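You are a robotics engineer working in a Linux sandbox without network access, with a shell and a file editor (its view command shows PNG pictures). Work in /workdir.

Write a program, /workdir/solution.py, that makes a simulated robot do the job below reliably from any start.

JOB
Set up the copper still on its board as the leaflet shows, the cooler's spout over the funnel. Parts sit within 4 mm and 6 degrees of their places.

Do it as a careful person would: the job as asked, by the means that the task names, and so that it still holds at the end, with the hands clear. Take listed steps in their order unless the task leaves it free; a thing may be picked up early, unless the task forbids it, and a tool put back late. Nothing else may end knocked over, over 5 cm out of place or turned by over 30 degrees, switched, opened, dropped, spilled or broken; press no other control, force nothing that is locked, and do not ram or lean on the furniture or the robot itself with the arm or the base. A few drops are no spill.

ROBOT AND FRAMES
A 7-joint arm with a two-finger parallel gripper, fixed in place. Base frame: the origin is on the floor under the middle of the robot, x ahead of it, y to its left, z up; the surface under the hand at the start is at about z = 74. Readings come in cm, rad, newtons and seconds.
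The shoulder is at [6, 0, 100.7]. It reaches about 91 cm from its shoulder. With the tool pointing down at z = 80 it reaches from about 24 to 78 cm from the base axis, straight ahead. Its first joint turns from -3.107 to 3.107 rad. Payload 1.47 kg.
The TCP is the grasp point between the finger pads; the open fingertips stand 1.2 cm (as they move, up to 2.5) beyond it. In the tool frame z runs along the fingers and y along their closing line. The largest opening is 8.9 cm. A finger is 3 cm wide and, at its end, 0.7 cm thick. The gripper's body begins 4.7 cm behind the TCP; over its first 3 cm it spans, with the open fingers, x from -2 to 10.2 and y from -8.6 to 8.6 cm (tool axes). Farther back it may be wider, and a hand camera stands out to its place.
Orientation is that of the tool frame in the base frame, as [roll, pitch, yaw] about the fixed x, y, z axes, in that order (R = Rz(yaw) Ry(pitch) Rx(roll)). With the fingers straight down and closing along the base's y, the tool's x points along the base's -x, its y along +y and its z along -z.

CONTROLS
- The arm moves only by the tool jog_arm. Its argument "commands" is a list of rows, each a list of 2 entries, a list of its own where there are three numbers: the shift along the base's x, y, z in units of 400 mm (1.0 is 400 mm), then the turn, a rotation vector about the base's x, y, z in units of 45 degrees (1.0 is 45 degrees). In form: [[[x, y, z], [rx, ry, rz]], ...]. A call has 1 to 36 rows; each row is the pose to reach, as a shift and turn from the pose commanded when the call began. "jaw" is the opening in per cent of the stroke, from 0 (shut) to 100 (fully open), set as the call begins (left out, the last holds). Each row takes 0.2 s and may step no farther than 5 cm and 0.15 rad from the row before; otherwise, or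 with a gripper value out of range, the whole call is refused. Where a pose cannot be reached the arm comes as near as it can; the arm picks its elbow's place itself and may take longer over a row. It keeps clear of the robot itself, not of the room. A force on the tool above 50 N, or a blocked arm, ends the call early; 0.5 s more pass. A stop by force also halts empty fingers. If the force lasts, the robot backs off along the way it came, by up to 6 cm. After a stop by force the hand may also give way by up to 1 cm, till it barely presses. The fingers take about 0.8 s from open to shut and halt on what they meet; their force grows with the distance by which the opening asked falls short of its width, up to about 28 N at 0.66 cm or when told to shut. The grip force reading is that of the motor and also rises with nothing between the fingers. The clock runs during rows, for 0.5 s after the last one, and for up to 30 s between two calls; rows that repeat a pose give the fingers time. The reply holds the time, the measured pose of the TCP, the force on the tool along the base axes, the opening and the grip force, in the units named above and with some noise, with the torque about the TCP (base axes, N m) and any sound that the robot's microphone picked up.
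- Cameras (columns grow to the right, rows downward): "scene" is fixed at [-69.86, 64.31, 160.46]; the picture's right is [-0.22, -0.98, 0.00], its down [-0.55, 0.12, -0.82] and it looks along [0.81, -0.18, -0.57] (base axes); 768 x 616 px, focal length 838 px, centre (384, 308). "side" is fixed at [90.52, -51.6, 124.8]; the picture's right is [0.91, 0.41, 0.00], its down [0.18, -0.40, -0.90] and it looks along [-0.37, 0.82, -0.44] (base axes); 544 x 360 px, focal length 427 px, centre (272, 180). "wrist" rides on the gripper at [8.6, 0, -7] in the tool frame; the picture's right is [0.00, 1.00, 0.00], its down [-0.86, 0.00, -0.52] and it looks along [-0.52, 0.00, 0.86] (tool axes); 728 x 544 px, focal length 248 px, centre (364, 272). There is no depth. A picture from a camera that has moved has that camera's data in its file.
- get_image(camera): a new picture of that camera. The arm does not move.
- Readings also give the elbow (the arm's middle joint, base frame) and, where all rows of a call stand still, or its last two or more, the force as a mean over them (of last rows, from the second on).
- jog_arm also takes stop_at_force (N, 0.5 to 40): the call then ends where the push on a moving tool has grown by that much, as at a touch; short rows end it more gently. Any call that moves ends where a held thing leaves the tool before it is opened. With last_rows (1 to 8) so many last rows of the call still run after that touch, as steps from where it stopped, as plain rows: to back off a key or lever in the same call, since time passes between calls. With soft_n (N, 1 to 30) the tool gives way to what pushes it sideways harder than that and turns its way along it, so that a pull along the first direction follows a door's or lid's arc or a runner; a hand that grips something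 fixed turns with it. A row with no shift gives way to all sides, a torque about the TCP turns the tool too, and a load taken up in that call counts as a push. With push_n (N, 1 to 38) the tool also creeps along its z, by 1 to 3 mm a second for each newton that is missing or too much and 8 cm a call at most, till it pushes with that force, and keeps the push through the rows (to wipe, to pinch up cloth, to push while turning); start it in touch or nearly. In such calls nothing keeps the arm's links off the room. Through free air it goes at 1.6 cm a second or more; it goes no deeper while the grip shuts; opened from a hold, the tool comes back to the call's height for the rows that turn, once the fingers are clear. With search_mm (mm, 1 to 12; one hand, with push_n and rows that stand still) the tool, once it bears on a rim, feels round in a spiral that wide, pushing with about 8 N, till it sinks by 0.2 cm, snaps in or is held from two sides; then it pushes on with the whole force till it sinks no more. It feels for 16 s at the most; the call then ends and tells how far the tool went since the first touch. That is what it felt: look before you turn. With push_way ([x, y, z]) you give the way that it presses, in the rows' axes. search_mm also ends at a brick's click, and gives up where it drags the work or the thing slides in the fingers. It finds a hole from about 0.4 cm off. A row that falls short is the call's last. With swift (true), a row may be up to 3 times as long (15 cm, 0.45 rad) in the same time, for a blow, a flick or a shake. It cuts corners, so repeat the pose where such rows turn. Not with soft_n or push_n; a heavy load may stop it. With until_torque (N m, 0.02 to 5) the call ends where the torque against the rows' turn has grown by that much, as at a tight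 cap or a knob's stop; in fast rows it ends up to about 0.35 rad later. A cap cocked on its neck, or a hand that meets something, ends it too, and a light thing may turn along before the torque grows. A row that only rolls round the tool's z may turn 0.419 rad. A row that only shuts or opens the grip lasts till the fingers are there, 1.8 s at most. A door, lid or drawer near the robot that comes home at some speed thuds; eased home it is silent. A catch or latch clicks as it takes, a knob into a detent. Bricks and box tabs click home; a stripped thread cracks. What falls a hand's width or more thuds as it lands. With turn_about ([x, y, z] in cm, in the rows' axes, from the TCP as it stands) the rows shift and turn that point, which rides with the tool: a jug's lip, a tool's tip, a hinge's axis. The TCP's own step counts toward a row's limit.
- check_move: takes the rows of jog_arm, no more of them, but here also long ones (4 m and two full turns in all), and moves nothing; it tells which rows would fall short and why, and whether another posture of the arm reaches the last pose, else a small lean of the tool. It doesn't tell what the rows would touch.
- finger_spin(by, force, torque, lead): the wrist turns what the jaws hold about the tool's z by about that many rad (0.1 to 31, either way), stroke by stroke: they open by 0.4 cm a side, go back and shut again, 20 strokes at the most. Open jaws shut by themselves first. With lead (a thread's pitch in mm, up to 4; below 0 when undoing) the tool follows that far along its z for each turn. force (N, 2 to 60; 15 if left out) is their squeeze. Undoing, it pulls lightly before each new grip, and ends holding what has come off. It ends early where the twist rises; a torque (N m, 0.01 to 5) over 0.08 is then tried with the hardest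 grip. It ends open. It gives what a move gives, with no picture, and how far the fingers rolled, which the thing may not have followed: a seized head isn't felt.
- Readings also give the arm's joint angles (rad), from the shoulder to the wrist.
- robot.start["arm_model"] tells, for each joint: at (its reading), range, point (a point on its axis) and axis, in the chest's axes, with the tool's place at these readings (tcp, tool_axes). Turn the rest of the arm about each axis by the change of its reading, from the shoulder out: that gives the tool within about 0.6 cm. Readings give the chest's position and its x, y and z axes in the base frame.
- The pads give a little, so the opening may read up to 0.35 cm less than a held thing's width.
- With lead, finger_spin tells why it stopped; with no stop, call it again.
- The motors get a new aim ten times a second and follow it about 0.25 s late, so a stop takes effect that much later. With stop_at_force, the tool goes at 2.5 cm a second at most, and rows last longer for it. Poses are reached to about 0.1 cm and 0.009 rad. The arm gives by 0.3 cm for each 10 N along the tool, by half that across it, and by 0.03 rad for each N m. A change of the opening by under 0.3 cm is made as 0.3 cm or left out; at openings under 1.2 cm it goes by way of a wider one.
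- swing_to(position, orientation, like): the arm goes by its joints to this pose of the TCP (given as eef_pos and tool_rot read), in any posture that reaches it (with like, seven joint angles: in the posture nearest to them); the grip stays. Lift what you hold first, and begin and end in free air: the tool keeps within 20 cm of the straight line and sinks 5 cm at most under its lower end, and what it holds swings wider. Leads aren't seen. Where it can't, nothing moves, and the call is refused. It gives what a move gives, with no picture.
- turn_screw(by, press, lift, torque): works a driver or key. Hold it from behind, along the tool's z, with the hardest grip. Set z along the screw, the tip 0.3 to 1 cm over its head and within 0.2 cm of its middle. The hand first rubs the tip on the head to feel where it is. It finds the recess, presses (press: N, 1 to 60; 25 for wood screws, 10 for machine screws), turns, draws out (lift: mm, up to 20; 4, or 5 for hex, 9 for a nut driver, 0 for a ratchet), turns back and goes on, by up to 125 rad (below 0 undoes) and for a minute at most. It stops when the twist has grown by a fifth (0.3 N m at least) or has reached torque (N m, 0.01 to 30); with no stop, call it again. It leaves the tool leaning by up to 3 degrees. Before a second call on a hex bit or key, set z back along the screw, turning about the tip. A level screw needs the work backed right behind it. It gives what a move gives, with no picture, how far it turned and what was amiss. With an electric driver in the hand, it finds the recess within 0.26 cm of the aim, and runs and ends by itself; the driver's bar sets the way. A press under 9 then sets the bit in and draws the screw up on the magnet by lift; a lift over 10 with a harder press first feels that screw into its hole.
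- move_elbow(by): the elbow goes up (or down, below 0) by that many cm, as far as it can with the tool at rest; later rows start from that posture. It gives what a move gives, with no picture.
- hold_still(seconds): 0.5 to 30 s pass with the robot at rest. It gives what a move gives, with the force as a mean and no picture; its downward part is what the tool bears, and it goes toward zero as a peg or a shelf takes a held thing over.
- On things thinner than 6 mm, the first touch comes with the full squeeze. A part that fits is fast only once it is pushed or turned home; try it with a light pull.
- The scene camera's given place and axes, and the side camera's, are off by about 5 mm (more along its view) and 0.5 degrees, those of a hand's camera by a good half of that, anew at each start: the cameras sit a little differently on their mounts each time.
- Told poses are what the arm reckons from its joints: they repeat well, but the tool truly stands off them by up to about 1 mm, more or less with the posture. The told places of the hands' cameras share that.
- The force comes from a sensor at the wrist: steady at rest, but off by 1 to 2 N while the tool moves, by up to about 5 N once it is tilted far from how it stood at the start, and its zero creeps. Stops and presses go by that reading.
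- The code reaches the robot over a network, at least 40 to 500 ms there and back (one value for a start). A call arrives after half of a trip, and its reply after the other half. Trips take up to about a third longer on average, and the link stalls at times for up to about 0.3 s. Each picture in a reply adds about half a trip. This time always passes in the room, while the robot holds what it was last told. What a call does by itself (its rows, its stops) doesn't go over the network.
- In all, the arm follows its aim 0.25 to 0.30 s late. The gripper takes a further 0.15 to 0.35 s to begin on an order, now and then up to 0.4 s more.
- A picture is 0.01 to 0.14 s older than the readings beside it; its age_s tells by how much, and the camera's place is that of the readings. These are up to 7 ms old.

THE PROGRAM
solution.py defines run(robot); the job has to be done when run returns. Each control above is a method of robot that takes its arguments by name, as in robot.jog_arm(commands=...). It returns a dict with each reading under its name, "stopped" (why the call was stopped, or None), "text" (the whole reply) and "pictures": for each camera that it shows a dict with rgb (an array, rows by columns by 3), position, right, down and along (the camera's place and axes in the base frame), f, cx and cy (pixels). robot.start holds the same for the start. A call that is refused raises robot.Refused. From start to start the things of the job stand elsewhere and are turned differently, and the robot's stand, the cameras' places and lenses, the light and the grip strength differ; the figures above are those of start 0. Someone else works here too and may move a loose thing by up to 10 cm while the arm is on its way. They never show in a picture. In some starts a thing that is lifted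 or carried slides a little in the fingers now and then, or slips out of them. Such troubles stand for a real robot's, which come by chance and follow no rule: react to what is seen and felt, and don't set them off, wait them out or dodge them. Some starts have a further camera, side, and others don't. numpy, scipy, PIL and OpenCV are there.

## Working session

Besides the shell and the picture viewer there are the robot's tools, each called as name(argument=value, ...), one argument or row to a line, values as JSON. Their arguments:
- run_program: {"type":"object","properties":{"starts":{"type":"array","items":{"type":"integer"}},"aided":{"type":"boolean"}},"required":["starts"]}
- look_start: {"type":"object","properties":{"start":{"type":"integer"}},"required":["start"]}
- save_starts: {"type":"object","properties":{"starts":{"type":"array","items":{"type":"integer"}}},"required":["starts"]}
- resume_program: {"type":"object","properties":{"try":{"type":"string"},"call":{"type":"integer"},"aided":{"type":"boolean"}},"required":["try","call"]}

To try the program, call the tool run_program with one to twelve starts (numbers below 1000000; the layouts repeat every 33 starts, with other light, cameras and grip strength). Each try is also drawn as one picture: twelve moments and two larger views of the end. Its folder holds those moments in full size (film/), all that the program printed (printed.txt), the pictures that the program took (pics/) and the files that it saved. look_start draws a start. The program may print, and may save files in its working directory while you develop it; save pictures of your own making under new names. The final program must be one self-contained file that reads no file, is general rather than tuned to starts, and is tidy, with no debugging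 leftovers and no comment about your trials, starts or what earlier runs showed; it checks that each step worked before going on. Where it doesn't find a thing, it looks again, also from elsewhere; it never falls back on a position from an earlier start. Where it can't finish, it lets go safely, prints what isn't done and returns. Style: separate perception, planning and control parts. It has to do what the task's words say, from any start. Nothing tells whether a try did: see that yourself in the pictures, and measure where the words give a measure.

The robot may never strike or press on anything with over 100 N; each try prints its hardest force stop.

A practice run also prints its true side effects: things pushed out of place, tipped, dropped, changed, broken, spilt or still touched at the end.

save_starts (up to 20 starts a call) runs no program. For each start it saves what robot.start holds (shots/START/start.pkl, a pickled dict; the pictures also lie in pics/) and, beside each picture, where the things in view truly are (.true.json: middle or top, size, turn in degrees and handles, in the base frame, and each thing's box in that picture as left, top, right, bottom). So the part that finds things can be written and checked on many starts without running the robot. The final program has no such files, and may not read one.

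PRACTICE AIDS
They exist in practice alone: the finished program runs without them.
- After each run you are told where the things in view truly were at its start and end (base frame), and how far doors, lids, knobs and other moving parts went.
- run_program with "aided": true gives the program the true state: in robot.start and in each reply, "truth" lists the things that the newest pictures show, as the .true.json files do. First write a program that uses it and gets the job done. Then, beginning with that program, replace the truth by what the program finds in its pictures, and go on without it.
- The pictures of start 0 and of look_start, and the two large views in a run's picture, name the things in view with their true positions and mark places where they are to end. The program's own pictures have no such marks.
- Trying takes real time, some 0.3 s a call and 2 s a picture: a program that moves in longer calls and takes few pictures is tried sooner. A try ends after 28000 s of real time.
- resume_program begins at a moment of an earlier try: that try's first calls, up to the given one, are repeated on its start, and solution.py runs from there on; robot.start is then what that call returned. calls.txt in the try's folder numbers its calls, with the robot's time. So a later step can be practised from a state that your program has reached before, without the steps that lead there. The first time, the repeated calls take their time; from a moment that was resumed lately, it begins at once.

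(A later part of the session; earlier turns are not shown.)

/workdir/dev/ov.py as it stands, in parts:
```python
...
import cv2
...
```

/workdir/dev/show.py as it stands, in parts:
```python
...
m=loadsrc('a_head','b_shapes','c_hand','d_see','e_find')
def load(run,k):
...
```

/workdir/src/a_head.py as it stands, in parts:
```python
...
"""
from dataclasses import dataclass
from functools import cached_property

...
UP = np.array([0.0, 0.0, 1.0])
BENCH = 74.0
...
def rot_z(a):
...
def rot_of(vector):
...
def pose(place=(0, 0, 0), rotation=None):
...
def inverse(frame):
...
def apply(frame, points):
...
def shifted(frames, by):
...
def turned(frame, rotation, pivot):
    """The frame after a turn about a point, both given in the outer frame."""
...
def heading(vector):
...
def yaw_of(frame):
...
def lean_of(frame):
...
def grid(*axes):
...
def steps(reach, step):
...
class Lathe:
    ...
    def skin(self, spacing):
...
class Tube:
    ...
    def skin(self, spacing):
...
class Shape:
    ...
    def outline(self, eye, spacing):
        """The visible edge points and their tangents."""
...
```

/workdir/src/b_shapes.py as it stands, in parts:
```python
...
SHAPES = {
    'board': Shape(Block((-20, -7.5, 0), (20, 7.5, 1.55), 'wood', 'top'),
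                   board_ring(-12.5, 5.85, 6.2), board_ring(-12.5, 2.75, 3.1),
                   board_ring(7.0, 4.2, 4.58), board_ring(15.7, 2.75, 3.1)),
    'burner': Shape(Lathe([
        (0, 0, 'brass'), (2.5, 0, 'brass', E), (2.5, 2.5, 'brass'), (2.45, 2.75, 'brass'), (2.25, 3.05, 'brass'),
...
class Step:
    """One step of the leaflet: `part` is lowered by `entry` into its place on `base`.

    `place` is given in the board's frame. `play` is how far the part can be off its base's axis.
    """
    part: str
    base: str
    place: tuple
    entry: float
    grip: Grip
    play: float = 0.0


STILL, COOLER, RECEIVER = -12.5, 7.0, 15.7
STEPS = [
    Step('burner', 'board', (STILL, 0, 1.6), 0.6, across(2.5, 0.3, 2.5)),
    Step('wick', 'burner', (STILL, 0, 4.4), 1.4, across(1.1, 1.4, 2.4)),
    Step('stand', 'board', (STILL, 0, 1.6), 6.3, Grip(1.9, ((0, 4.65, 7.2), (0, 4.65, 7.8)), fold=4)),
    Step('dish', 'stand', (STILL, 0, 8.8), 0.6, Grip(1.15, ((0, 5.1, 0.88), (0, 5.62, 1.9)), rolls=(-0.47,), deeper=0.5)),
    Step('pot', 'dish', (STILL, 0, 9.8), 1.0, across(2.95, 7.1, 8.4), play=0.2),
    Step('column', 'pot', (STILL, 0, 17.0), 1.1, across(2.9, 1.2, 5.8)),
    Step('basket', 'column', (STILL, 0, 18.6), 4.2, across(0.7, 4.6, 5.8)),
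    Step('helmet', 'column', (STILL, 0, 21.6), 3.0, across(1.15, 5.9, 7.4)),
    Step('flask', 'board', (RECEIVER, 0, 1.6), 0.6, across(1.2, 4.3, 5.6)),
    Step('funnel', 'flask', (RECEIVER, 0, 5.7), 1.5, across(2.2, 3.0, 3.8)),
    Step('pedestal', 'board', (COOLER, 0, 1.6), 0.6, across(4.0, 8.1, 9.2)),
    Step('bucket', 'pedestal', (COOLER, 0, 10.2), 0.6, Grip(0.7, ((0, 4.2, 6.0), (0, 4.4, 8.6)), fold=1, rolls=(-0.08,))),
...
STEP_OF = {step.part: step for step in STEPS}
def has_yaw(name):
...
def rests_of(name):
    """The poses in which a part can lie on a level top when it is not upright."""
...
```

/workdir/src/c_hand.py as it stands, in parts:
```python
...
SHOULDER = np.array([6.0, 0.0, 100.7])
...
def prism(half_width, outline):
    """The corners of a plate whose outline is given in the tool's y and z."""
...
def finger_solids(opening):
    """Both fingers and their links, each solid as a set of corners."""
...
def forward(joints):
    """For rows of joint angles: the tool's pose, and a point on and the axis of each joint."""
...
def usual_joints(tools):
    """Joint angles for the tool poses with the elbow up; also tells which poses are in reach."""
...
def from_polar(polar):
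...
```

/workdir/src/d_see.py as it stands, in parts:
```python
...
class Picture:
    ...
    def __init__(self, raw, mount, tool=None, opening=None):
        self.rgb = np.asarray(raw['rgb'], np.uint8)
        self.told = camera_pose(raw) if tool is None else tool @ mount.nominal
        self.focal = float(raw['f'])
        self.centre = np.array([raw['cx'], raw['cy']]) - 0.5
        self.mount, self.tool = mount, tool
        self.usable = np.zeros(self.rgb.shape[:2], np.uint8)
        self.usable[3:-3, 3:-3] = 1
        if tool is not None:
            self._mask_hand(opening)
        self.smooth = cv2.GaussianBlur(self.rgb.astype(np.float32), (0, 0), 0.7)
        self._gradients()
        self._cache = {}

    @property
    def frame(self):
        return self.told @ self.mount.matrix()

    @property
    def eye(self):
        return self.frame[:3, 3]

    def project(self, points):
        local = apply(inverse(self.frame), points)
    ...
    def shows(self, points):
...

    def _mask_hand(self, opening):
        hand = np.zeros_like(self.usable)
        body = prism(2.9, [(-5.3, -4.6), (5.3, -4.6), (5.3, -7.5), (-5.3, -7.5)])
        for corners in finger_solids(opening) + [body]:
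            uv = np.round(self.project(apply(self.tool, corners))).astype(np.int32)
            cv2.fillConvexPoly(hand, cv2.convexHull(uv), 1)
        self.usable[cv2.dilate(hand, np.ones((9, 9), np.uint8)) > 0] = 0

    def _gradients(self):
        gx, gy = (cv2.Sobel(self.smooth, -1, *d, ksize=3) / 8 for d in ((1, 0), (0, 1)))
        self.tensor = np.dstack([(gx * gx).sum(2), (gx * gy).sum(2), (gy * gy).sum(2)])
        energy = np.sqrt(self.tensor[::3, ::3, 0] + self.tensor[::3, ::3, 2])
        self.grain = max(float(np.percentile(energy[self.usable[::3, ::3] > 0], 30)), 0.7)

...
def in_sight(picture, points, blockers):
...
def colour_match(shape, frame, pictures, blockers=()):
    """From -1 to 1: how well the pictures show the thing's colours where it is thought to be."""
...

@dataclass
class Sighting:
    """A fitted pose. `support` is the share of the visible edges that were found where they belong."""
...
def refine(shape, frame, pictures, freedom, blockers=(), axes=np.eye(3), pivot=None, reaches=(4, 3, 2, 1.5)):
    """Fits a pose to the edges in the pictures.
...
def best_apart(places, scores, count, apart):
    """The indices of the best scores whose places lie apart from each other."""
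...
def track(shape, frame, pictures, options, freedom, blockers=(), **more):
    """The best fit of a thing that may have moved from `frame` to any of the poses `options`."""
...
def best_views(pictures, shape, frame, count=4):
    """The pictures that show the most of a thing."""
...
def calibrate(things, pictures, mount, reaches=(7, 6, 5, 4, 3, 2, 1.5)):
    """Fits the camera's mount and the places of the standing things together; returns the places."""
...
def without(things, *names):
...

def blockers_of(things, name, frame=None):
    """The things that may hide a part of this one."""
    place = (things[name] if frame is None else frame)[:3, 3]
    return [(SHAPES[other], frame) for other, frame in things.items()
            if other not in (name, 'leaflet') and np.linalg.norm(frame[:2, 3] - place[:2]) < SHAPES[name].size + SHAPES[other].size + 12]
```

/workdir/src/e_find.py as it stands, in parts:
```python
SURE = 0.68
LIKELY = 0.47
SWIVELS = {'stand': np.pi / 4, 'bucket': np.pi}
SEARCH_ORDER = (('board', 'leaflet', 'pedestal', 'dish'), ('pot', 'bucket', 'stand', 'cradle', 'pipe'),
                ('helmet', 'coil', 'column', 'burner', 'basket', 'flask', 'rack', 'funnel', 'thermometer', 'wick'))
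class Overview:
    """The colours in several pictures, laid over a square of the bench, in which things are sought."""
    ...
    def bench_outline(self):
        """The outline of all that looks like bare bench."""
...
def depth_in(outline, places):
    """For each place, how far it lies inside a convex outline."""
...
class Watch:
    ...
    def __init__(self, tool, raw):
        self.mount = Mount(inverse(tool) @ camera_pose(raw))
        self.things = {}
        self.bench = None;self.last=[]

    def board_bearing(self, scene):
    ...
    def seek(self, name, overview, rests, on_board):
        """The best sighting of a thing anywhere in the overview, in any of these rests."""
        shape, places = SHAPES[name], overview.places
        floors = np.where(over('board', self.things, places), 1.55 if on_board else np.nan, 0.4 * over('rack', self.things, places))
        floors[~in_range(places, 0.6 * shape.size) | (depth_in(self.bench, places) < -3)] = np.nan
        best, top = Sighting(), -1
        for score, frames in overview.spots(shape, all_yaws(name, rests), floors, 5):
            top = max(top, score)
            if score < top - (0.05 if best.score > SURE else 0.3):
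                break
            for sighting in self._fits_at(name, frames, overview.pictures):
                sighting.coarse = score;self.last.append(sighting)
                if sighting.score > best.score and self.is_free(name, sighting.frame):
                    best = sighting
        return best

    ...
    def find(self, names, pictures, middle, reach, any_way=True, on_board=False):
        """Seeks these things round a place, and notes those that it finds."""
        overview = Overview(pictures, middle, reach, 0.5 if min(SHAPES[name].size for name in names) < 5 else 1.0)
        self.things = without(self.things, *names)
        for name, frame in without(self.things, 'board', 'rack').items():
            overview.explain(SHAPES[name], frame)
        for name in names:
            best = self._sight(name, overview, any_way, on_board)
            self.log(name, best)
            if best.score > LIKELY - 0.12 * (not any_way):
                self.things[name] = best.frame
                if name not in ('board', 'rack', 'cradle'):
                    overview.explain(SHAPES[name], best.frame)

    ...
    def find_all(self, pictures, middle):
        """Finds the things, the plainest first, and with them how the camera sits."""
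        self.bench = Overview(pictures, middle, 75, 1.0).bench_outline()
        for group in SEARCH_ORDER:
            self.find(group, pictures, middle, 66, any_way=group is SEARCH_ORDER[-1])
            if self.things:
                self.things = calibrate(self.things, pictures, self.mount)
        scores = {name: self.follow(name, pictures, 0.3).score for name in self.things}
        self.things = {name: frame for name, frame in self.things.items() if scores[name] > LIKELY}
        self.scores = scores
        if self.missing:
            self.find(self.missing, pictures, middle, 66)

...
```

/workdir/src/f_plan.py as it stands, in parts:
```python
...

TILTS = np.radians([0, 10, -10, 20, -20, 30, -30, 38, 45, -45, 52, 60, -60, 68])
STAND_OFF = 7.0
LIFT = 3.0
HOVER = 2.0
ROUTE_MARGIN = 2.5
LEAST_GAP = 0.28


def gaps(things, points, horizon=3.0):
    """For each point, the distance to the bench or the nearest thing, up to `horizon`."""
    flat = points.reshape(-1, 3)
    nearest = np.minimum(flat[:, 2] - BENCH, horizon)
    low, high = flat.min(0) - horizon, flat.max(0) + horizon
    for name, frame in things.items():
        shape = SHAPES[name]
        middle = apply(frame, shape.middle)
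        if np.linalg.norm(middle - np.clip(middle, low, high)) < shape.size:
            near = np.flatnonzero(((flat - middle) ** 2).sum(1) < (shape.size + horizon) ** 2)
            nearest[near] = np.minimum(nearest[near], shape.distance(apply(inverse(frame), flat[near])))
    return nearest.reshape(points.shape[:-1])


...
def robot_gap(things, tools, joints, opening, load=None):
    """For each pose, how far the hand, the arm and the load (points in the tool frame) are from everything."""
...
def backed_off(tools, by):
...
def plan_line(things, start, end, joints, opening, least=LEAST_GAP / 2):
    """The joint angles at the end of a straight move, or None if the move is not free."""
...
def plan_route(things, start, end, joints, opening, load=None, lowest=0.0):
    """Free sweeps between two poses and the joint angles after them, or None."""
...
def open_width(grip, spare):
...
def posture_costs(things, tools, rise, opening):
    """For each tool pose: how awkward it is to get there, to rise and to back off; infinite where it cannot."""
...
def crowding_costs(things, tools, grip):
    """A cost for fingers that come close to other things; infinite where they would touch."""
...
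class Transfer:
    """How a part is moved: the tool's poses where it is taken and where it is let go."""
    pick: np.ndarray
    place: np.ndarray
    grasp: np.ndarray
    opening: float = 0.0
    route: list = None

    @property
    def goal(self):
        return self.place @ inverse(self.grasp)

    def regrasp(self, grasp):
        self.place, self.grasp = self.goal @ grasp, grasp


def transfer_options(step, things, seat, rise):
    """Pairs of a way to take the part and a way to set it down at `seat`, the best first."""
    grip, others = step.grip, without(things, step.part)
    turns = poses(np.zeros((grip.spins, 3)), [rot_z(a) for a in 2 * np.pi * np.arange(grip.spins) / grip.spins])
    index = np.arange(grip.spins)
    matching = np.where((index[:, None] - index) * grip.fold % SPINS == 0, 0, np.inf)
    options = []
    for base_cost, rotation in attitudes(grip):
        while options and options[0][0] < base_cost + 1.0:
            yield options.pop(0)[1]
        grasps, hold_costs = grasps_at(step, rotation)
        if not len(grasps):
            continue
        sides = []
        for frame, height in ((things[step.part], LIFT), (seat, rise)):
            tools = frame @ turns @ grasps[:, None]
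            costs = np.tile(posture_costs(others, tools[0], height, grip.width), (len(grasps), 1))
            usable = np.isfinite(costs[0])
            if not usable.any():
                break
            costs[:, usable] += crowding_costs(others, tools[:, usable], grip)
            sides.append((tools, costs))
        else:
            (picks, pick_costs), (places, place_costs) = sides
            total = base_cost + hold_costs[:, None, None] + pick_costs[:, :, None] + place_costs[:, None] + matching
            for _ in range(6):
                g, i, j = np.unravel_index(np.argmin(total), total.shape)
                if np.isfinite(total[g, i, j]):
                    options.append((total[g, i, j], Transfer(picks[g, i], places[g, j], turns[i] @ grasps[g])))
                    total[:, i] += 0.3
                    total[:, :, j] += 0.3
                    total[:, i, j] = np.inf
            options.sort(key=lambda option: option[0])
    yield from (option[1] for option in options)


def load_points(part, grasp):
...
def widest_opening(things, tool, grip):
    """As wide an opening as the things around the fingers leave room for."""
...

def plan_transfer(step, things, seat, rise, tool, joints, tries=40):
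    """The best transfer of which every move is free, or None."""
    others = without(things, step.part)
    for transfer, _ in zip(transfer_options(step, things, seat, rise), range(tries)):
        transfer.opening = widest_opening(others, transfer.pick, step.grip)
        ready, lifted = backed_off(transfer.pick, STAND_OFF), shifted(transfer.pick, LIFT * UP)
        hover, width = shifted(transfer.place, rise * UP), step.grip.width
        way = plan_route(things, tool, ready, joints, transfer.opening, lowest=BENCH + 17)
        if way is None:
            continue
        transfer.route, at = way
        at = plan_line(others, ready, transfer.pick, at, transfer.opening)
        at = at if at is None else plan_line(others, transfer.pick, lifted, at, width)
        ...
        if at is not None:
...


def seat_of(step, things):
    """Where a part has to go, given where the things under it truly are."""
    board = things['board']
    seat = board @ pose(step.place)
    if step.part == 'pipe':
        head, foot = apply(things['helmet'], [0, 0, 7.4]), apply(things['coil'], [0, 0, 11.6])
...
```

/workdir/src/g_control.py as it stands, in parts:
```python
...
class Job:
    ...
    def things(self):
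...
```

View /tmp/012_start92.png

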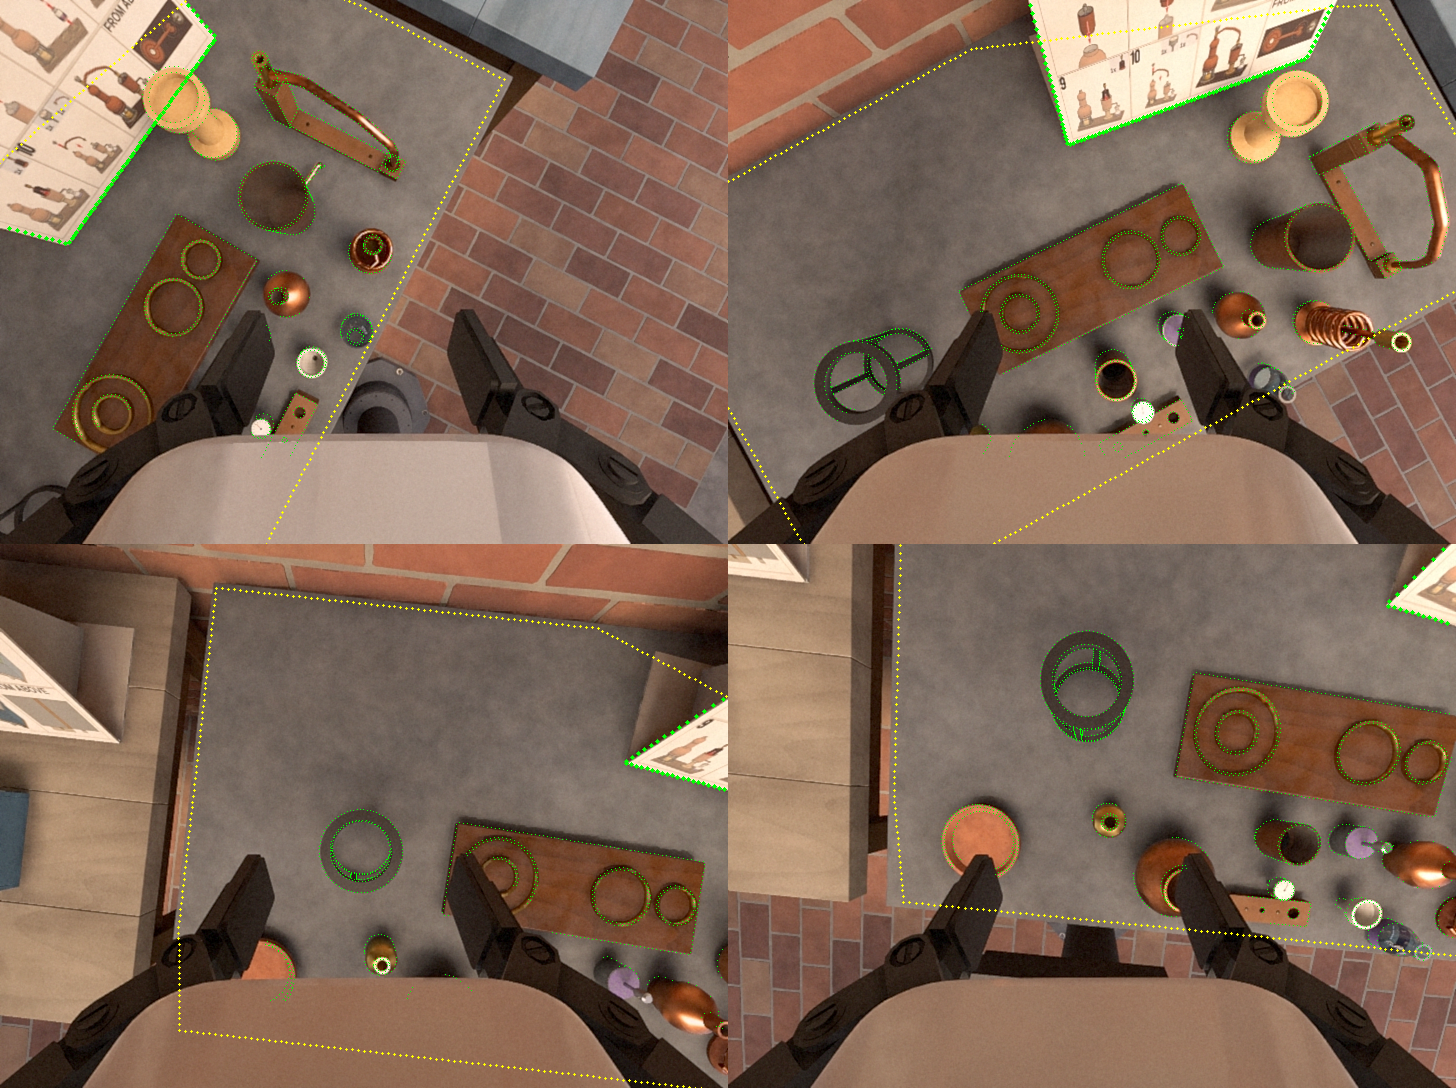

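```bash
cd /workdir; python3 - <<'E'
s=open('src/d_see.py').read()
old=s[s.index("        self.mount, self.tool = mount, tool\n"):s.index("    @property\n    def frame(self):")]
new='''        self.mount, self.tool, self.opening = mount, tool, opening
        self.smooth = cv2.GaussianBlur(self.rgb.astype(np.float32), (0, 0), 0.7)
        self.mask_hand()
        self._gradients()

'''
s=s.replace(old,new)
old=s[s.index("    def _mask_hand(self, opening):"):s.index("    def _gradients(self):")]
new='''    def mask_hand(self):
        """Marks the pixels that show the room, as the mount is now known."""
        self.usable, self._cache = np.zeros(self.rgb.shape[:2], np.uint8), {}
        self.usable[3:-3, 3:-3] = 1
        if self.tool is not None:
            hand = np.zeros_like(self.usable)
            body = prism(2.7, [(-5.3, -4.6), (5.3, -4.6), (5.3, -7.5), (-5.3, -7.5)])
            for corners in finger_solids(self.opening) + [body]:
                uv = np.round(self.project(apply(self.tool, corners))).astype(np.int32)
                cv2.fillConvexPoly(hand, cv2.convexHull(uv), 1)
            self.usable[cv2.dilate(hand, np.ones((9, 9), np.uint8)) > 0] = 0

'''
s=s.replace(old,new)
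open('src/d_see.py','w').write(s)
s=open('src/e_find.py').read()
s=s.replace('''                self.things = calibrate(self.things, pictures, self.mount)
''','''                self.things = calibrate(self.things, pictures, self.mount)
                for picture in pictures:
                    picture.mask_hand()
''')
open('src/e_find.py','w').write(s)
E
cat > dev/t3.py <<'E'
from show import *
import time
np.set_printoptions(suppress=True,linewidth=200,precision=2)
run='/workdir/runs/011_start5';N=len(glob.glob(run+'/p0*.pkl'))
rows=[];t0=time.time()
for k in range(7,N):
    p=load(run,k);P=picture(p);T=p['things']
    held=[n for n in T if n in m.STEP_OF and abs(p['opening']-m.STEP_OF[n].grip.width)<.5 and np.linalg.norm(m.apply(m.inverse(T[n]),p['tcp'])[:2])>12]
    for n,f in T.items():
        sh=m.SHAPES[n];B=m.blockers_of(T,n)
        pts=m.apply(f,sh.skin(2*sh.grain)[0])
        if P.shows(pts).mean()<.3: continue
        e=sh.outline(m.apply(m.inverse(f),P.eye),sh.size/15)[0];share=m.in_sight(P,m.apply(f,e),B).mean()
        s=m.refine(sh,f,[P],[.1,.1,.02,0,0,.01*m.has_yaw(n)],B,reaches=(3,1.5));s.colour=m.colour_match(sh,s.frame,[P],B)
        g=m.shifted(f,[3,4,0]);s2=m.refine(sh,g,[P],[.1,.1,.02,0,0,.01*m.has_yaw(n)],B,reaches=(3,1.5));s2.colour=m.colour_match(sh,s2.frame,[P],B)
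        rows.append((k,n,share,s.count,s.score,np.linalg.norm(m.apply(f,sh.middle)-P.eye),s2.score))
print(time.time()-t0,len(rows))
pickle.dump(rows,open('/tmp/rows.pkl','wb'))
for n in T:
    R=[r for r in rows if r[1]==n and r[2]>.5 and r[3]>=25]
    if R: print(n,len(R),np.percentile([r[4] for r in R],[0,10,50]),'shifted',np.percentile([r[6] for r in R],[50,90,100]),[(r[0],round(r[5]),round(r[4],2)) for r in R if r[4]<.4][:8])
E
cd dev; OMP_NUM_THREADS=1 python3 t3.py
```

```text
68.63033318519592 476
board 30 [0.6  0.76 0.94] shifted [0.05 0.09 0.15] []
burner 9 [-0.17  0.25  0.82] shifted [0.16 0.27 0.27] [(8, 26, -0.17), (14, 24, 0.36)]
wick 8 [-0.24 -0.07  0.62] shifted [0.15 0.28 0.38] [(11, 30, -0.24), (14, 22, 0.0), (17, 20, 0.01)]
stand 7 [0.3  0.46 0.73] shifted [-0.1  -0.04  0.01] [(17, 20, 0.3)]
dish 10 [-0.18  0.01  1.09] shifted [0.13 0.27 0.32] [(17, 45, -0.18), (20, 22, 0.04)]
pot 14 [0.78 0.95 0.99] shifted [-0.02  0.13  0.19] []
column 8 [0.57 0.64 1.04] shifted [-0.09 -0.02  0.03] []
basket 14 [-0.08  0.28  0.95] shifted [-0.02  0.02  0.07] [(26, 47, -0.08), (29, 23, 0.12)]
helmet 21 [-0.21  0.9   1.06] shifted [0.07 0.12 0.2 ] [(29, 52, -0.21)]
flask 27 [0.4  0.5  0.79] shifted [-0.05  0.1   0.29] [(46, 34, 0.4)]
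funnel 25 [-0.24  0.03  0.83] shifted [-0.11  0.    0.06] [(17, 45, -0.0), (20, 45, 0.3), (23, 48, -0.24), (26, 52, 0.07), (29, 54, -0.23)]
pedestal 15 [0.31 0.81 1.07] shifted [-0.02  0.06  0.15] [(41, 25, 0.31)]
bucket 27 [-0.22  0.72  1.02] shifted [0.05 0.16 0.25] [(41, 39, -0.22)]
coil 23 [-0.11  0.34  0.86] shifted [0.17 0.29 0.32] [(45, 49, -0.11), (48, 26, 0.3), (52, 35, 0.22)]
pipe 8 [0.73 0.75 0.84] shifted [0.02 0.08 0.13] []
thermometer 23 [-0.29  0.38  0.87] shifted [-0.06  0.04  0.16] [(41, 43, -0.27), (42, 43, -0.29), (51, 52, 0.3)]
cradle 11 [0.67 0.74 0.88] shifted [0.02 0.05 0.07] []
```

```bash
cd /workdir; cp -r src /workdir/dev/src_bak1; python3 - <<'E'
s=open('src/a_head.py').read()
s=s.replace("from dataclasses import dataclass\n","from dataclasses import dataclass, replace\n")
open('src/a_head.py','w').write(s)

s=open('src/b_shapes.py').read()
s=s.replace('''    `place` is given in the board's frame. `play` is how far the part can be off its base's axis.
    """''','''    `place` is given in the board's frame. `play` is how far the part can be off its base's axis.
    A step with a `spot` sets the part aside there instead.
    """''')
s=s.replace('''    play: float = 0.0

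''','''    play: float = 0.0
    spot: np.ndarray = None

    @property
    def rise(self):
        """How high over its place the part is lined up."""
        return self.entry + 2.0

    @property
    def bases(self):
        return () if self.spot is not None else (self.base, 'coil') if self.part == 'pipe' else (self.base,)

    def aside(self, spot):
        return replace(self, entry=1.2, spot=spot)

''')
open('src/b_shapes.py','w').write(s)

s=open('src/d_see.py').read()
old=s[s.index("def blockers_of("):]
new='''def blockers_of(things, name, frame=None):
    """The things that may hide a part of this one: the near ones, and those that stand high."""
    place = (things[name] if frame is None else frame)[:3, 3]
    return [(SHAPES[other], at) for other, at in without(things, name, 'leaflet').items()
            if at[2, 3] > BENCH + 5 or np.linalg.norm(at[:2, 3] - place[:2]) < SHAPES[name].size + SHAPES[other].size + 12]
'''
s=s.replace(old,new)
open('src/d_see.py','w').write(s)

s=open('src/e_find.py').read()
s=s.replace("LIKELY = 0.47\n","LIKELY = 0.47\nGONE = 0.33\n")
s=s.replace("        self.bench = None;self.last=[]\n","        self.bench = None\n")
s=s.replace("                sighting.coarse = score;self.last.append(sighting)\n","")
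s=s.replace("            self.log(name, best)\n","")
old=s[s.index("    @property\n    def missing(self):"):]
new='''    @property
    def missing(self):
        return [name for group in SEARCH_ORDER for name in group if name not in self.things]

    def forget(self, *names):
        self.things = without(self.things, *names)

    def find_all(self, pictures, middle):
        """Finds the things, the plainest first, and with them how the camera sits."""
        self.bench = Overview(pictures, middle, 75, 1.0).bench_outline()
        for group in SEARCH_ORDER:
            self.find(group, pictures, middle, 66, any_way=group is SEARCH_ORDER[-1])
            if self.things:
                self.things = calibrate(self.things, pictures, self.mount)
                for picture in pictures:
                    picture.mask_hand()

    def check(self, name, pictures):
        """The sighting of a thing where it is thought to be, or None if the pictures show too little of that place."""
        shape, frame, blockers = SHAPES[name], self.things[name], blockers_of(self.things, name)
        clear = []
        for picture in best_views(pictures, shape, frame):
            if picture.shows(apply(frame, shape.skin(2 * shape.grain)[0])).mean() > 0.4:
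                outline = apply(frame, shape.outline(apply(inverse(frame), picture.eye), shape.size / 15)[0])
                if in_sight(picture, outline, blockers).mean() > 0.55:
                    clear.append(picture)
        if not clear:
            return None
        sighting = refine(shape, frame, clear, [0.1, 0.1, 0.02, 0, 0, 0.01 * has_yaw(name)], blockers, reaches=(3, 1.5))
        sighting.colour = colour_match(shape, sighting.frame, clear, blockers)
        return sighting if sighting.count >= 25 else None

    def gone(self, pictures, names):
        """Those of the things that the pictures show not to be where they were."""
        sightings = {name: self.check(name, pictures) for name in names}
        return [name for name, sighting in sightings.items() if sighting and sighting.score < GONE]

    def in_hand(self, step, picture, grasp):
        """Fits the held part, which the pads hold to their plane but in which it may have slid or swung."""
        self.things[step.part] = frame = picture.tool @ inverse(grasp)
        shape, axes, loose = SHAPES[step.part], picture.tool[:3, :3], step.grip.pinch or step.grip.spins == 1
        pivot = np.mean(step.grip.band, axis=0)
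        swings = [turned(frame, rot_of(axes[:, 1] * angle), apply(frame, pivot)) for angle in steps(0.3, 0.1)]
        slides = grid(steps(0.6, 0.2), [0], np.arange(-0.4, 1.7, 0.2)) @ axes.T
        options = np.vstack([shifted(swung, slides) for swung in swings])
        freedom = [0.3, 0.08 if step.grip.pinch else 0.03, 0.3, 0.08 if loose else 0.008, 0.06, 0.05 if loose else 0.008]
        return track(shape, frame, [picture], options, freedom, axes=axes, pivot=pivot)

    def settle(self, name, picture):
        """Corrects a thing's place by a little, if the picture shows enough of it."""
        freedom = [0.04, 0.04, 0.01, 0, 0, 0.003 * has_yaw(name)]
        fit = refine(SHAPES[name], self.things[name], [picture], freedom, blockers_of(self.things, name))
        if fit.count > 25 and fit.support > 0.45:
            self.things[name] = fit.frame
        return fit

    def askew(self, name, seat, pictures):
        """The best fit of a part that may sit tilted on the rim of its seat."""
        shape, blockers = SHAPES[name], blockers_of(self.things, name, seat)
        tilts = [turned(seat, rot_of([x, y, 0]), seat[:3, 3]) for x, y in grid(steps(0.36, 0.12), steps(0.36, 0.12))]
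        options = np.vstack([shifted(tilted, grid(steps(0.8, 0.4), steps(0.8, 0.4), np.arange(0, 1.7, 0.4))) for tilted in tilts])
        pictures = best_views(pictures, shape, seat)
        sighting = track(shape, seat, pictures, options, [0.3, 0.3, 0.3, 0.08, 0.08, 0.05 * has_yaw(name)], blockers)
        sighting.colour = colour_match(shape, sighting.frame, pictures, blockers)
        return sighting
'''
s=s.replace(old,new)
s=s.replace("        self.things = without(self.things, *names)\n        for name, frame in without(self.things, 'board', 'rack')","        self.forget(*names)\n        for name, frame in without(self.things, 'board', 'rack')")
s=s.replace('''        """Seeks these things round a place, and notes those that it finds."""
''','''        """Seeks these things round a place, and notes those that it finds."""
''')
open('src/e_find.py','w').write(s)

s=open('src/f_plan.py').read()
s=s.replace("60, -60, 68])","60, -60, 68, -68, 78])")
s=s.replace("HOVER = 2.0\n","")
s=s.replace('''    """How a part is moved: the tool's poses where it is taken and where it is let go."""
    pick''','''    """How a part is moved: the tool's poses where it is taken and where it is let go."""
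    step: Step
    pick''')
s=s.replace('''def transfer_options(step, things, seat, rise):
    """Pairs of a way to take the part and a way to set it down at `seat`, the best first."""
    grip, others = step.grip, without(things, step.part)
''','''def lift_of(step, things):
    """How far the part is raised straight up when it is taken."""
    home = STEP_OF[step.part]
    seated = np.linalg.norm(things[step.part][:2, 3] - apply(things['board'], home.place)[:2]) < 4
    return home.rise if seated else LIFT


def transfer_options(step, things):
    """Pairs of a way to take the part and a way to set it down, the best first."""
    grip, others = step.grip, without(things, step.part)
    ends = ((things[step.part], lift_of(step, things)), (seat_of(step, things), step.rise))
''')
s=s.replace("for frame, height in ((things[step.part], LIFT), (seat, rise)):","for frame, height in ends:")
s=s.replace("Transfer(picks[g, i],","Transfer(step, picks[g, i],")
seat=s[s.index("def seat_of("):]
s=s[:s.index("def plan_transfer(")]
seat=seat.replace('''    board = things['board']
    seat = board @ pose(step.place)
''','''    if step.spot is not None:
        return step.spot
    seat = things['board'] @ pose(step.place)
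''')
seat+='''

def misfit(step, things):
    """How far a part is from its place, as a share of what is allowed."""
    if any(name not in things for name in (step.part, 'board', *step.bases)):
        return np.inf
    error = inverse(seat_of(step, things)) @ things[step.part]
    turn = abs(yaw_of(error)) if step.grip.fold == 1 else 0.0
    return max(np.linalg.norm(error[:3, 3]) / PLACE_TOLERANCE, max(lean_of(error), turn) / TURN_TOLERANCE)


def steps_left(things):
    """The steps whose parts are not in place, or rest on parts that are not."""
    left = []
    for step in STEPS:
        if misfit(step, things) > 1 or any(other.part in step.bases for other in left):
            left.append(step)
    return left


'''
s=s.replace("def gaps(things,",seat+"def gaps(things,")
s=s.replace("LEAST_GAP = 0.28\n","LEAST_GAP = 0.28\nPLACE_TOLERANCE = 0.4\nTURN_TOLERANCE = np.radians(4.5)\nFREE_HEIGHT = BENCH + 17\n")
s+='''def can_set_down(transfer, things, tool, joints):
    """Whether the held part can be carried from this pose to its place, and let go there."""
    step = transfer.step
    hover = shifted(transfer.place, step.rise * UP)
    way = plan_route(things, tool, hover, joints, step.grip.width, load_points(step.part, transfer.grasp))
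    at = way if way is None else plan_line(things, hover, transfer.place, way[1], step.grip.width)
    clear = backed_off(transfer.place, STAND_OFF)
    return at is not None and plan_line(things, transfer.place, clear, at, open_width(step.grip, 0.5)) is not None


def plan_transfer(step, things, tool, joints, tries=40):
    """The best transfer of which every move is free, or None."""
    others = without(things, step.part)
    for transfer, _ in zip(transfer_options(step, things), range(tries)):
        transfer.opening = widest_opening(others, transfer.pick, step.grip)
        ready, lifted = backed_off(transfer.pick, STAND_OFF), shifted(transfer.pick, lift_of(step, things) * UP)
        way = plan_route(things, tool, ready, joints, transfer.opening, lowest=FREE_HEIGHT)
        if way is None:
            continue
        transfer.route, at = way
        at = plan_line(others, ready, transfer.pick, at, transfer.opening)
        at = at if at is None else plan_line(others, transfer.pick, lifted, at, step.grip.width)
        if at is not None and can_set_down(transfer, others, lifted, at):
            return transfer
    return None


def built_before(step, things):
    """Where the things will be when it is this step's turn."""
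    return {**things, **{earlier.part: things['board'] @ pose(earlier.place) for earlier in STEPS[:STEPS.index(STEP_OF[step.part])]}}


def free_spots(part, things, bench, near, rest=np.eye(4)):
    """Poses in which a part can stand on the bench with room round it, the handiest first."""
    if part == 'pipe':
        return [things['cradle']] if 'cradle' in things else []
    places = grid(*[middle + steps(64, 2.0) for middle in SHOULDER[:2]], [BENCH + 9])
    distance = np.linalg.norm(places[:, :2] - SHOULDER[:2], axis=1)
    places = places[(distance > 32) & (distance < 62) & (depth_in(bench, places) > SHAPES[part].size + 3)]
    taken = np.vstack([apply(frame, SHAPES[name].skin(2.0)[0]) for name, frame in things.items()])
    room = np.array([np.linalg.norm(taken[:, :2] - place[:2], axis=1).min() for place in places]) - SHAPES[part].size
    places, room = places[room > 1.5] * [1, 1, 0] + BENCH * UP, room[room > 1.5]
    merit = np.minimum(room, 8) - 0.1 * np.linalg.norm(places[:, :2] - near[:2], axis=1)
    return [shifted(rest, places[index]) for index in best_apart(places, merit, 3, 12)]


def plan_aside(part, things, bench, tool, joints, helps, rests=(np.eye(4),)):
    """A transfer that sets a part aside so that `helps` holds for the things afterwards, or None."""
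    step = STEP_OF[part]
    for rest in rests:
        for spot in free_spots(part, things, bench, things[part][:3, 3], rest):
            free_turn = part != 'pipe' and (step.grip.fold == 1 or lean_of(rest) > 0.1)
            for yaw in np.arange(6 if free_turn else 1) * np.pi / 3:
                goal = turned(spot, rot_z(yaw), spot[:3, 3])
                transfer = plan_transfer(step.aside(goal), things, tool, joints, 12)
                if transfer is not None and helps({**things, part: goal}):
                    return transfer
    return None


def can_do(step, things):
    """Whether a step could be done with the things standing like this."""
    tool = from_polar([heading(things[step.part][:3, 3] - SHOULDER), 40, BENCH + 42, 0, 0, 0])
    return plan_transfer(step, things, tool, usual_joints(tool[None])[0][0], 20) is not None


def plan_next(step, things, bench, tool, joints):
    """The transfer that does a step; else one that clears a neighbour away or gives the part a better stand."""
    transfer = plan_transfer(step, things, tool, joints)
    place = things[step.part][:3, 3]
    loose = {other.part: np.linalg.norm(things[other.part][:3, 3] - place) - SHAPES[other.part].size
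             for other in steps_left(things) if other.part != step.part and other.part in things}
    near = [name for name in sorted(loose, key=loose.get) if loose[name] < 12][:4]
    for group in [[name] for name in near] + [near[:count] for count in range(2, len(near) + 1)]:
        if transfer is None and can_do(step, without(things, *group)):
            transfer = plan_aside(group[0], things, bench, tool, joints, lambda later: can_do(step, without(later, *group[1:])))
    return transfer or plan_aside(step.part, things, bench, tool, joints, lambda later: can_do(step, later),
                                  [np.eye(4), *rests_of(step.part)])


def plan_early(step, things, bench, tool, joints):
    """A transfer that fetches a part now if the still, as it grows, would bar the way to it; else None."""
    def in_reach(now):
        return can_do(step, built_before(step, now))

    far = np.linalg.norm(things[step.part][:2, 3] - SHOULDER[:2]) > 60
    return plan_aside(step.part, things, bench, tool, joints, in_reach) if far and not in_reach(things) else None


def plan_set_down(transfer, things, bench, tool, joints):
    """A transfer that leaves the part in the hand on a free spot, or None."""
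    step, grasp = transfer.step, transfer.grasp
    for spot in free_spots(step.part, things, bench, tool[:3, 3]):
        yaws = [0] if step.part == 'pipe' else steps(np.pi, np.pi / 8)
        goals = np.array([turned(spot, rot_z(yaw), spot[:3, 3]) for yaw in yaws])
        costs = posture_costs(things, goals @ grasp, LIFT, step.grip.width) + crowding_costs(things, goals @ grasp, step.grip)
        for index in np.argsort(costs)[:3]:
            option = Transfer(step.aside(goals[index]), transfer.pick, goals[index] @ grasp, grasp)
            if np.isfinite(costs[index]) and can_set_down(option, things, tool, joints):
                return option
    return None


def survey_views(bearing, side):
    """Polar poses from which the camera sees the whole bench, round the board's bearing."""
    rows = [(-0.6, 57, 104, 0, -0.55), (0, 57, 104, 0, -0.55), (0.6, 57, 104, 0, -0.55), (0.65, 35, 102, 0, -0.4),
            (0, 33, 102, 0, -0.4), (-0.65, 35, 102, 0, -0.4), (0, 48, 97, -1.9, -0.1), (0, 48, 97, 1.9, -0.1)]
    return [np.array([bearing + side * offset, distance, height, side * twist, 0, lean]) for offset, distance, height, twist, lean in rows]


def other_views(bearing):
    """Polar poses that look at the bench from elsewhere and from nearer."""
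    rows = [(offset, 34, 95, twist, -0.3) for offset, twist in ((-1.1, 0), (-0.65, 1.2), (-0.2, -1.2), (0.2, 1.2), (0.65, -1.2), (1.1, 0))]
    rows += [(offset, 62, 102, 0, -0.5) for offset in (1.0, 0.3, -0.3, -1.0)]
    return [np.array([bearing + offset, distance, height, twist, 0, lean]) for offset, distance, height, twist, lean in rows]


def views_of(place, height=19.0):
    """Polar poses that look at one place from three sides."""
    bearing, distance = heading(place - SHOULDER), np.linalg.norm(place[:2] - SHOULDER[:2])
    top = place[2] + height
    if distance > 64:
        lean = -0.35 - np.arctan2(distance - 62, 30)
        return [np.array([bearing + side * 0.2, 62, top + 3, -side * 0.5, 0, lean]) for side in (0, 1, -1)]
    return [np.array([bearing, max(distance + 2, 31), top, twist, 0, -0.35]) for twist in (0, 1.5, -1.5)]


def plan_view(things, view, tool, joints, opening):
    """A way to a polar pose, or to the lowest free one above it; None if there is none."""
    for rise in np.arange(0, 25, 3.0):
        goal = from_polar(view + [0, 0, rise, 0, 0, 0])
        posture, reached = usual_joints(goal[None])
        if reached[0] and robot_gap(things, goal[None], posture, opening)[0] > 2.9:
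            way = plan_route(things, tool, goal, joints, opening, lowest=FREE_HEIGHT)
            if way is not None:
                return way[0]
    return None
'''
s=s.replace("@dataclass\nclass Step:","@dataclass(eq=False)\nclass Step:")
open('src/f_plan.py','w').write(s)
s=open('src/b_shapes.py').read()
s=s.replace("@dataclass\nclass Step:","@dataclass(eq=False)\nclass Step:")
open('src/b_shapes.py','w').write(s)
E
grep -n "def \|^class " src/f_plan.py | head -60
```

```text
17:def seat_of(step, things):
32:def misfit(step, things):
41:def steps_left(things):
50:def gaps(things, points, horizon=3.0):
64:def finger_gap(things, tools, opening):
68:def robot_gap(things, tools, joints, opening, load=None):
77:def backed_off(tools, by):
81:def separation(a, b):
86:class Line:
89:    def __init__(self, start, end):
92:    def at(self, share):
96:    def count(self, step, turn):
102:    def sampled(self, step=2.0, turn=0.12):
106:class Sweep(Line):
109:    def __init__(self, start, end):
113:    def at(self, share):
117:def plan_line(things, start, end, joints, opening, least=LEAST_GAP / 2):
126:def route_options(start, end, lowest):
142:def plan_route(things, start, end, joints, opening, load=None, lowest=0.0):
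161:def open_width(grip, spare):
165:def attitudes(grip):
177:def grasps_at(step, rotation):
198:def posture_costs(things, tools, rise, opening):
212:def crowding_costs(things, tools, grip):
220:class Transfer:
230:    def goal(self):
233:    def regrasp(self, grasp):
237:def lift_of(step, things):
244:def transfer_options(step, things):
281:def load_points(part, grasp):
285:def widest_opening(things, tool, grip):
293:def can_set_down(transfer, things, tool, joints):
303:def plan_transfer(step, things, tool, joints, tries=40):
320:def built_before(step, things):
325:def free_spots(part, things, bench, near, rest=np.eye(4)):
339:def plan_aside(part, things, bench, tool, joints, helps, rests=(np.eye(4),)):
353:def can_do(step, things):
359:def plan_next(step, things, bench, tool, joints):
373:def plan_early(step, things, bench, tool, joints):
375:    def in_reach(now):
382:def plan_set_down(transfer, things, bench, tool, joints):
396:def survey_views(bearing, side):
403:def other_views(bearing):
410:def views_of(place, height=19.0):
420:def plan_view(things, view, tool, joints, opening):
```

```bash
cd /workdir/dev; cat > t3.py <<'E'
from show import *
np.set_printoptions(suppress=True,linewidth=200,precision=2)
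run='/workdir/runs/011_start5';N=len(glob.glob(run+'/p0*.pkl'))
for k in range(0,N,4):
    p=load(run,k);q=p['q'];u=m.usual_joints(m.pose(p['tcp'],p['R'])[None])[0]
    print(k,q,u[0],m.forward(q[None])[1][0,3,2].round(1),m.forward(u)[1][0,3,2].round(1))
E
python3 t3.py; grep -rn "move_elbow" /workdir/runs/*/calls.txt | head
```

```text
0 [-1.05 -0.09  0.12  2.08  0.02  0.73 -0.01] [-0.92 -0.09  0.    2.08  0.    0.73  0.  ] 130.3 130.4
4 [-0.52 -0.77 -0.21  2.6  -0.23  0.88  0.18] [-0.77 -0.75 -0.    2.61  0.    0.86  0.  ] 125.3 125.7
8 [ 0.52  0.38 -0.58  2.09  0.3   0.74 -0.25] [-0.03  0.32  0.    2.1   0.    0.71 -0.04] 126.3 126.9
12 [ 0.55  0.24 -0.61  2.    0.18  0.95 -0.16] [-0.03  0.2   0.    2.01  0.01  0.94 -0.04] 128.2 128.4
16 [ 0.47  1.05 -0.14  0.81  0.37  1.7  -1.04] [ 0.41  1.04  0.01  0.82  0.26  1.68 -1.  ] 110.8 111.0
20 [ 0.34  0.13 -0.39  1.91  0.06  1.11 -0.08] [-0.03  0.12  0.    1.91  0.    1.11 -0.04] 129.1 129.1
24 [ 0.29  0.08 -0.34  1.76  0.02  1.3  -0.05] [-0.03  0.08 -0.    1.76 -0.    1.3  -0.03] 129.5 129.5
28 [-0.07  0.07 -0.58  2.19  0.05  0.89 -0.09] [-0.64  0.06  0.    2.19  0.    0.89 -0.05] 129.6 129.6
32 [-0.16  0.56 -0.44  1.69  0.28  0.96 -0.18] [-0.53  0.51 -0.    1.7  -0.    0.94 -0.  ] 123.1 123.7
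36 [-0.16  0.46 -0.46  1.66  0.24  1.07 -0.16] [-0.54  0.42  0.    1.66  0.01  1.05 -0.01] 124.9 125.3
40 [-0.3   0.46 -0.52  1.7   0.25  1.05 -0.26] [-0.74  0.41 -0.    1.71 -0.    1.03 -0.1 ] 125.0 125.6
44 [-0.25 -0.09 -0.7   2.23 -0.07  0.98 -0.05] [-0.96 -0.07  0.    2.23  0.    0.98 -0.11] 130.2 130.3
48 [ 0.32  0.17 -0.59  1.5   0.09  1.5   1.29] [-0.21  0.14 -0.    1.51 -0.    1.49  1.36] 128.9 129.0
52 [ 0.41  0.16 -0.51  1.31  0.07  1.67  0.96] [-0.03  0.14 -0.    1.31 -0.01  1.67  1.02] 128.9 128.9
```

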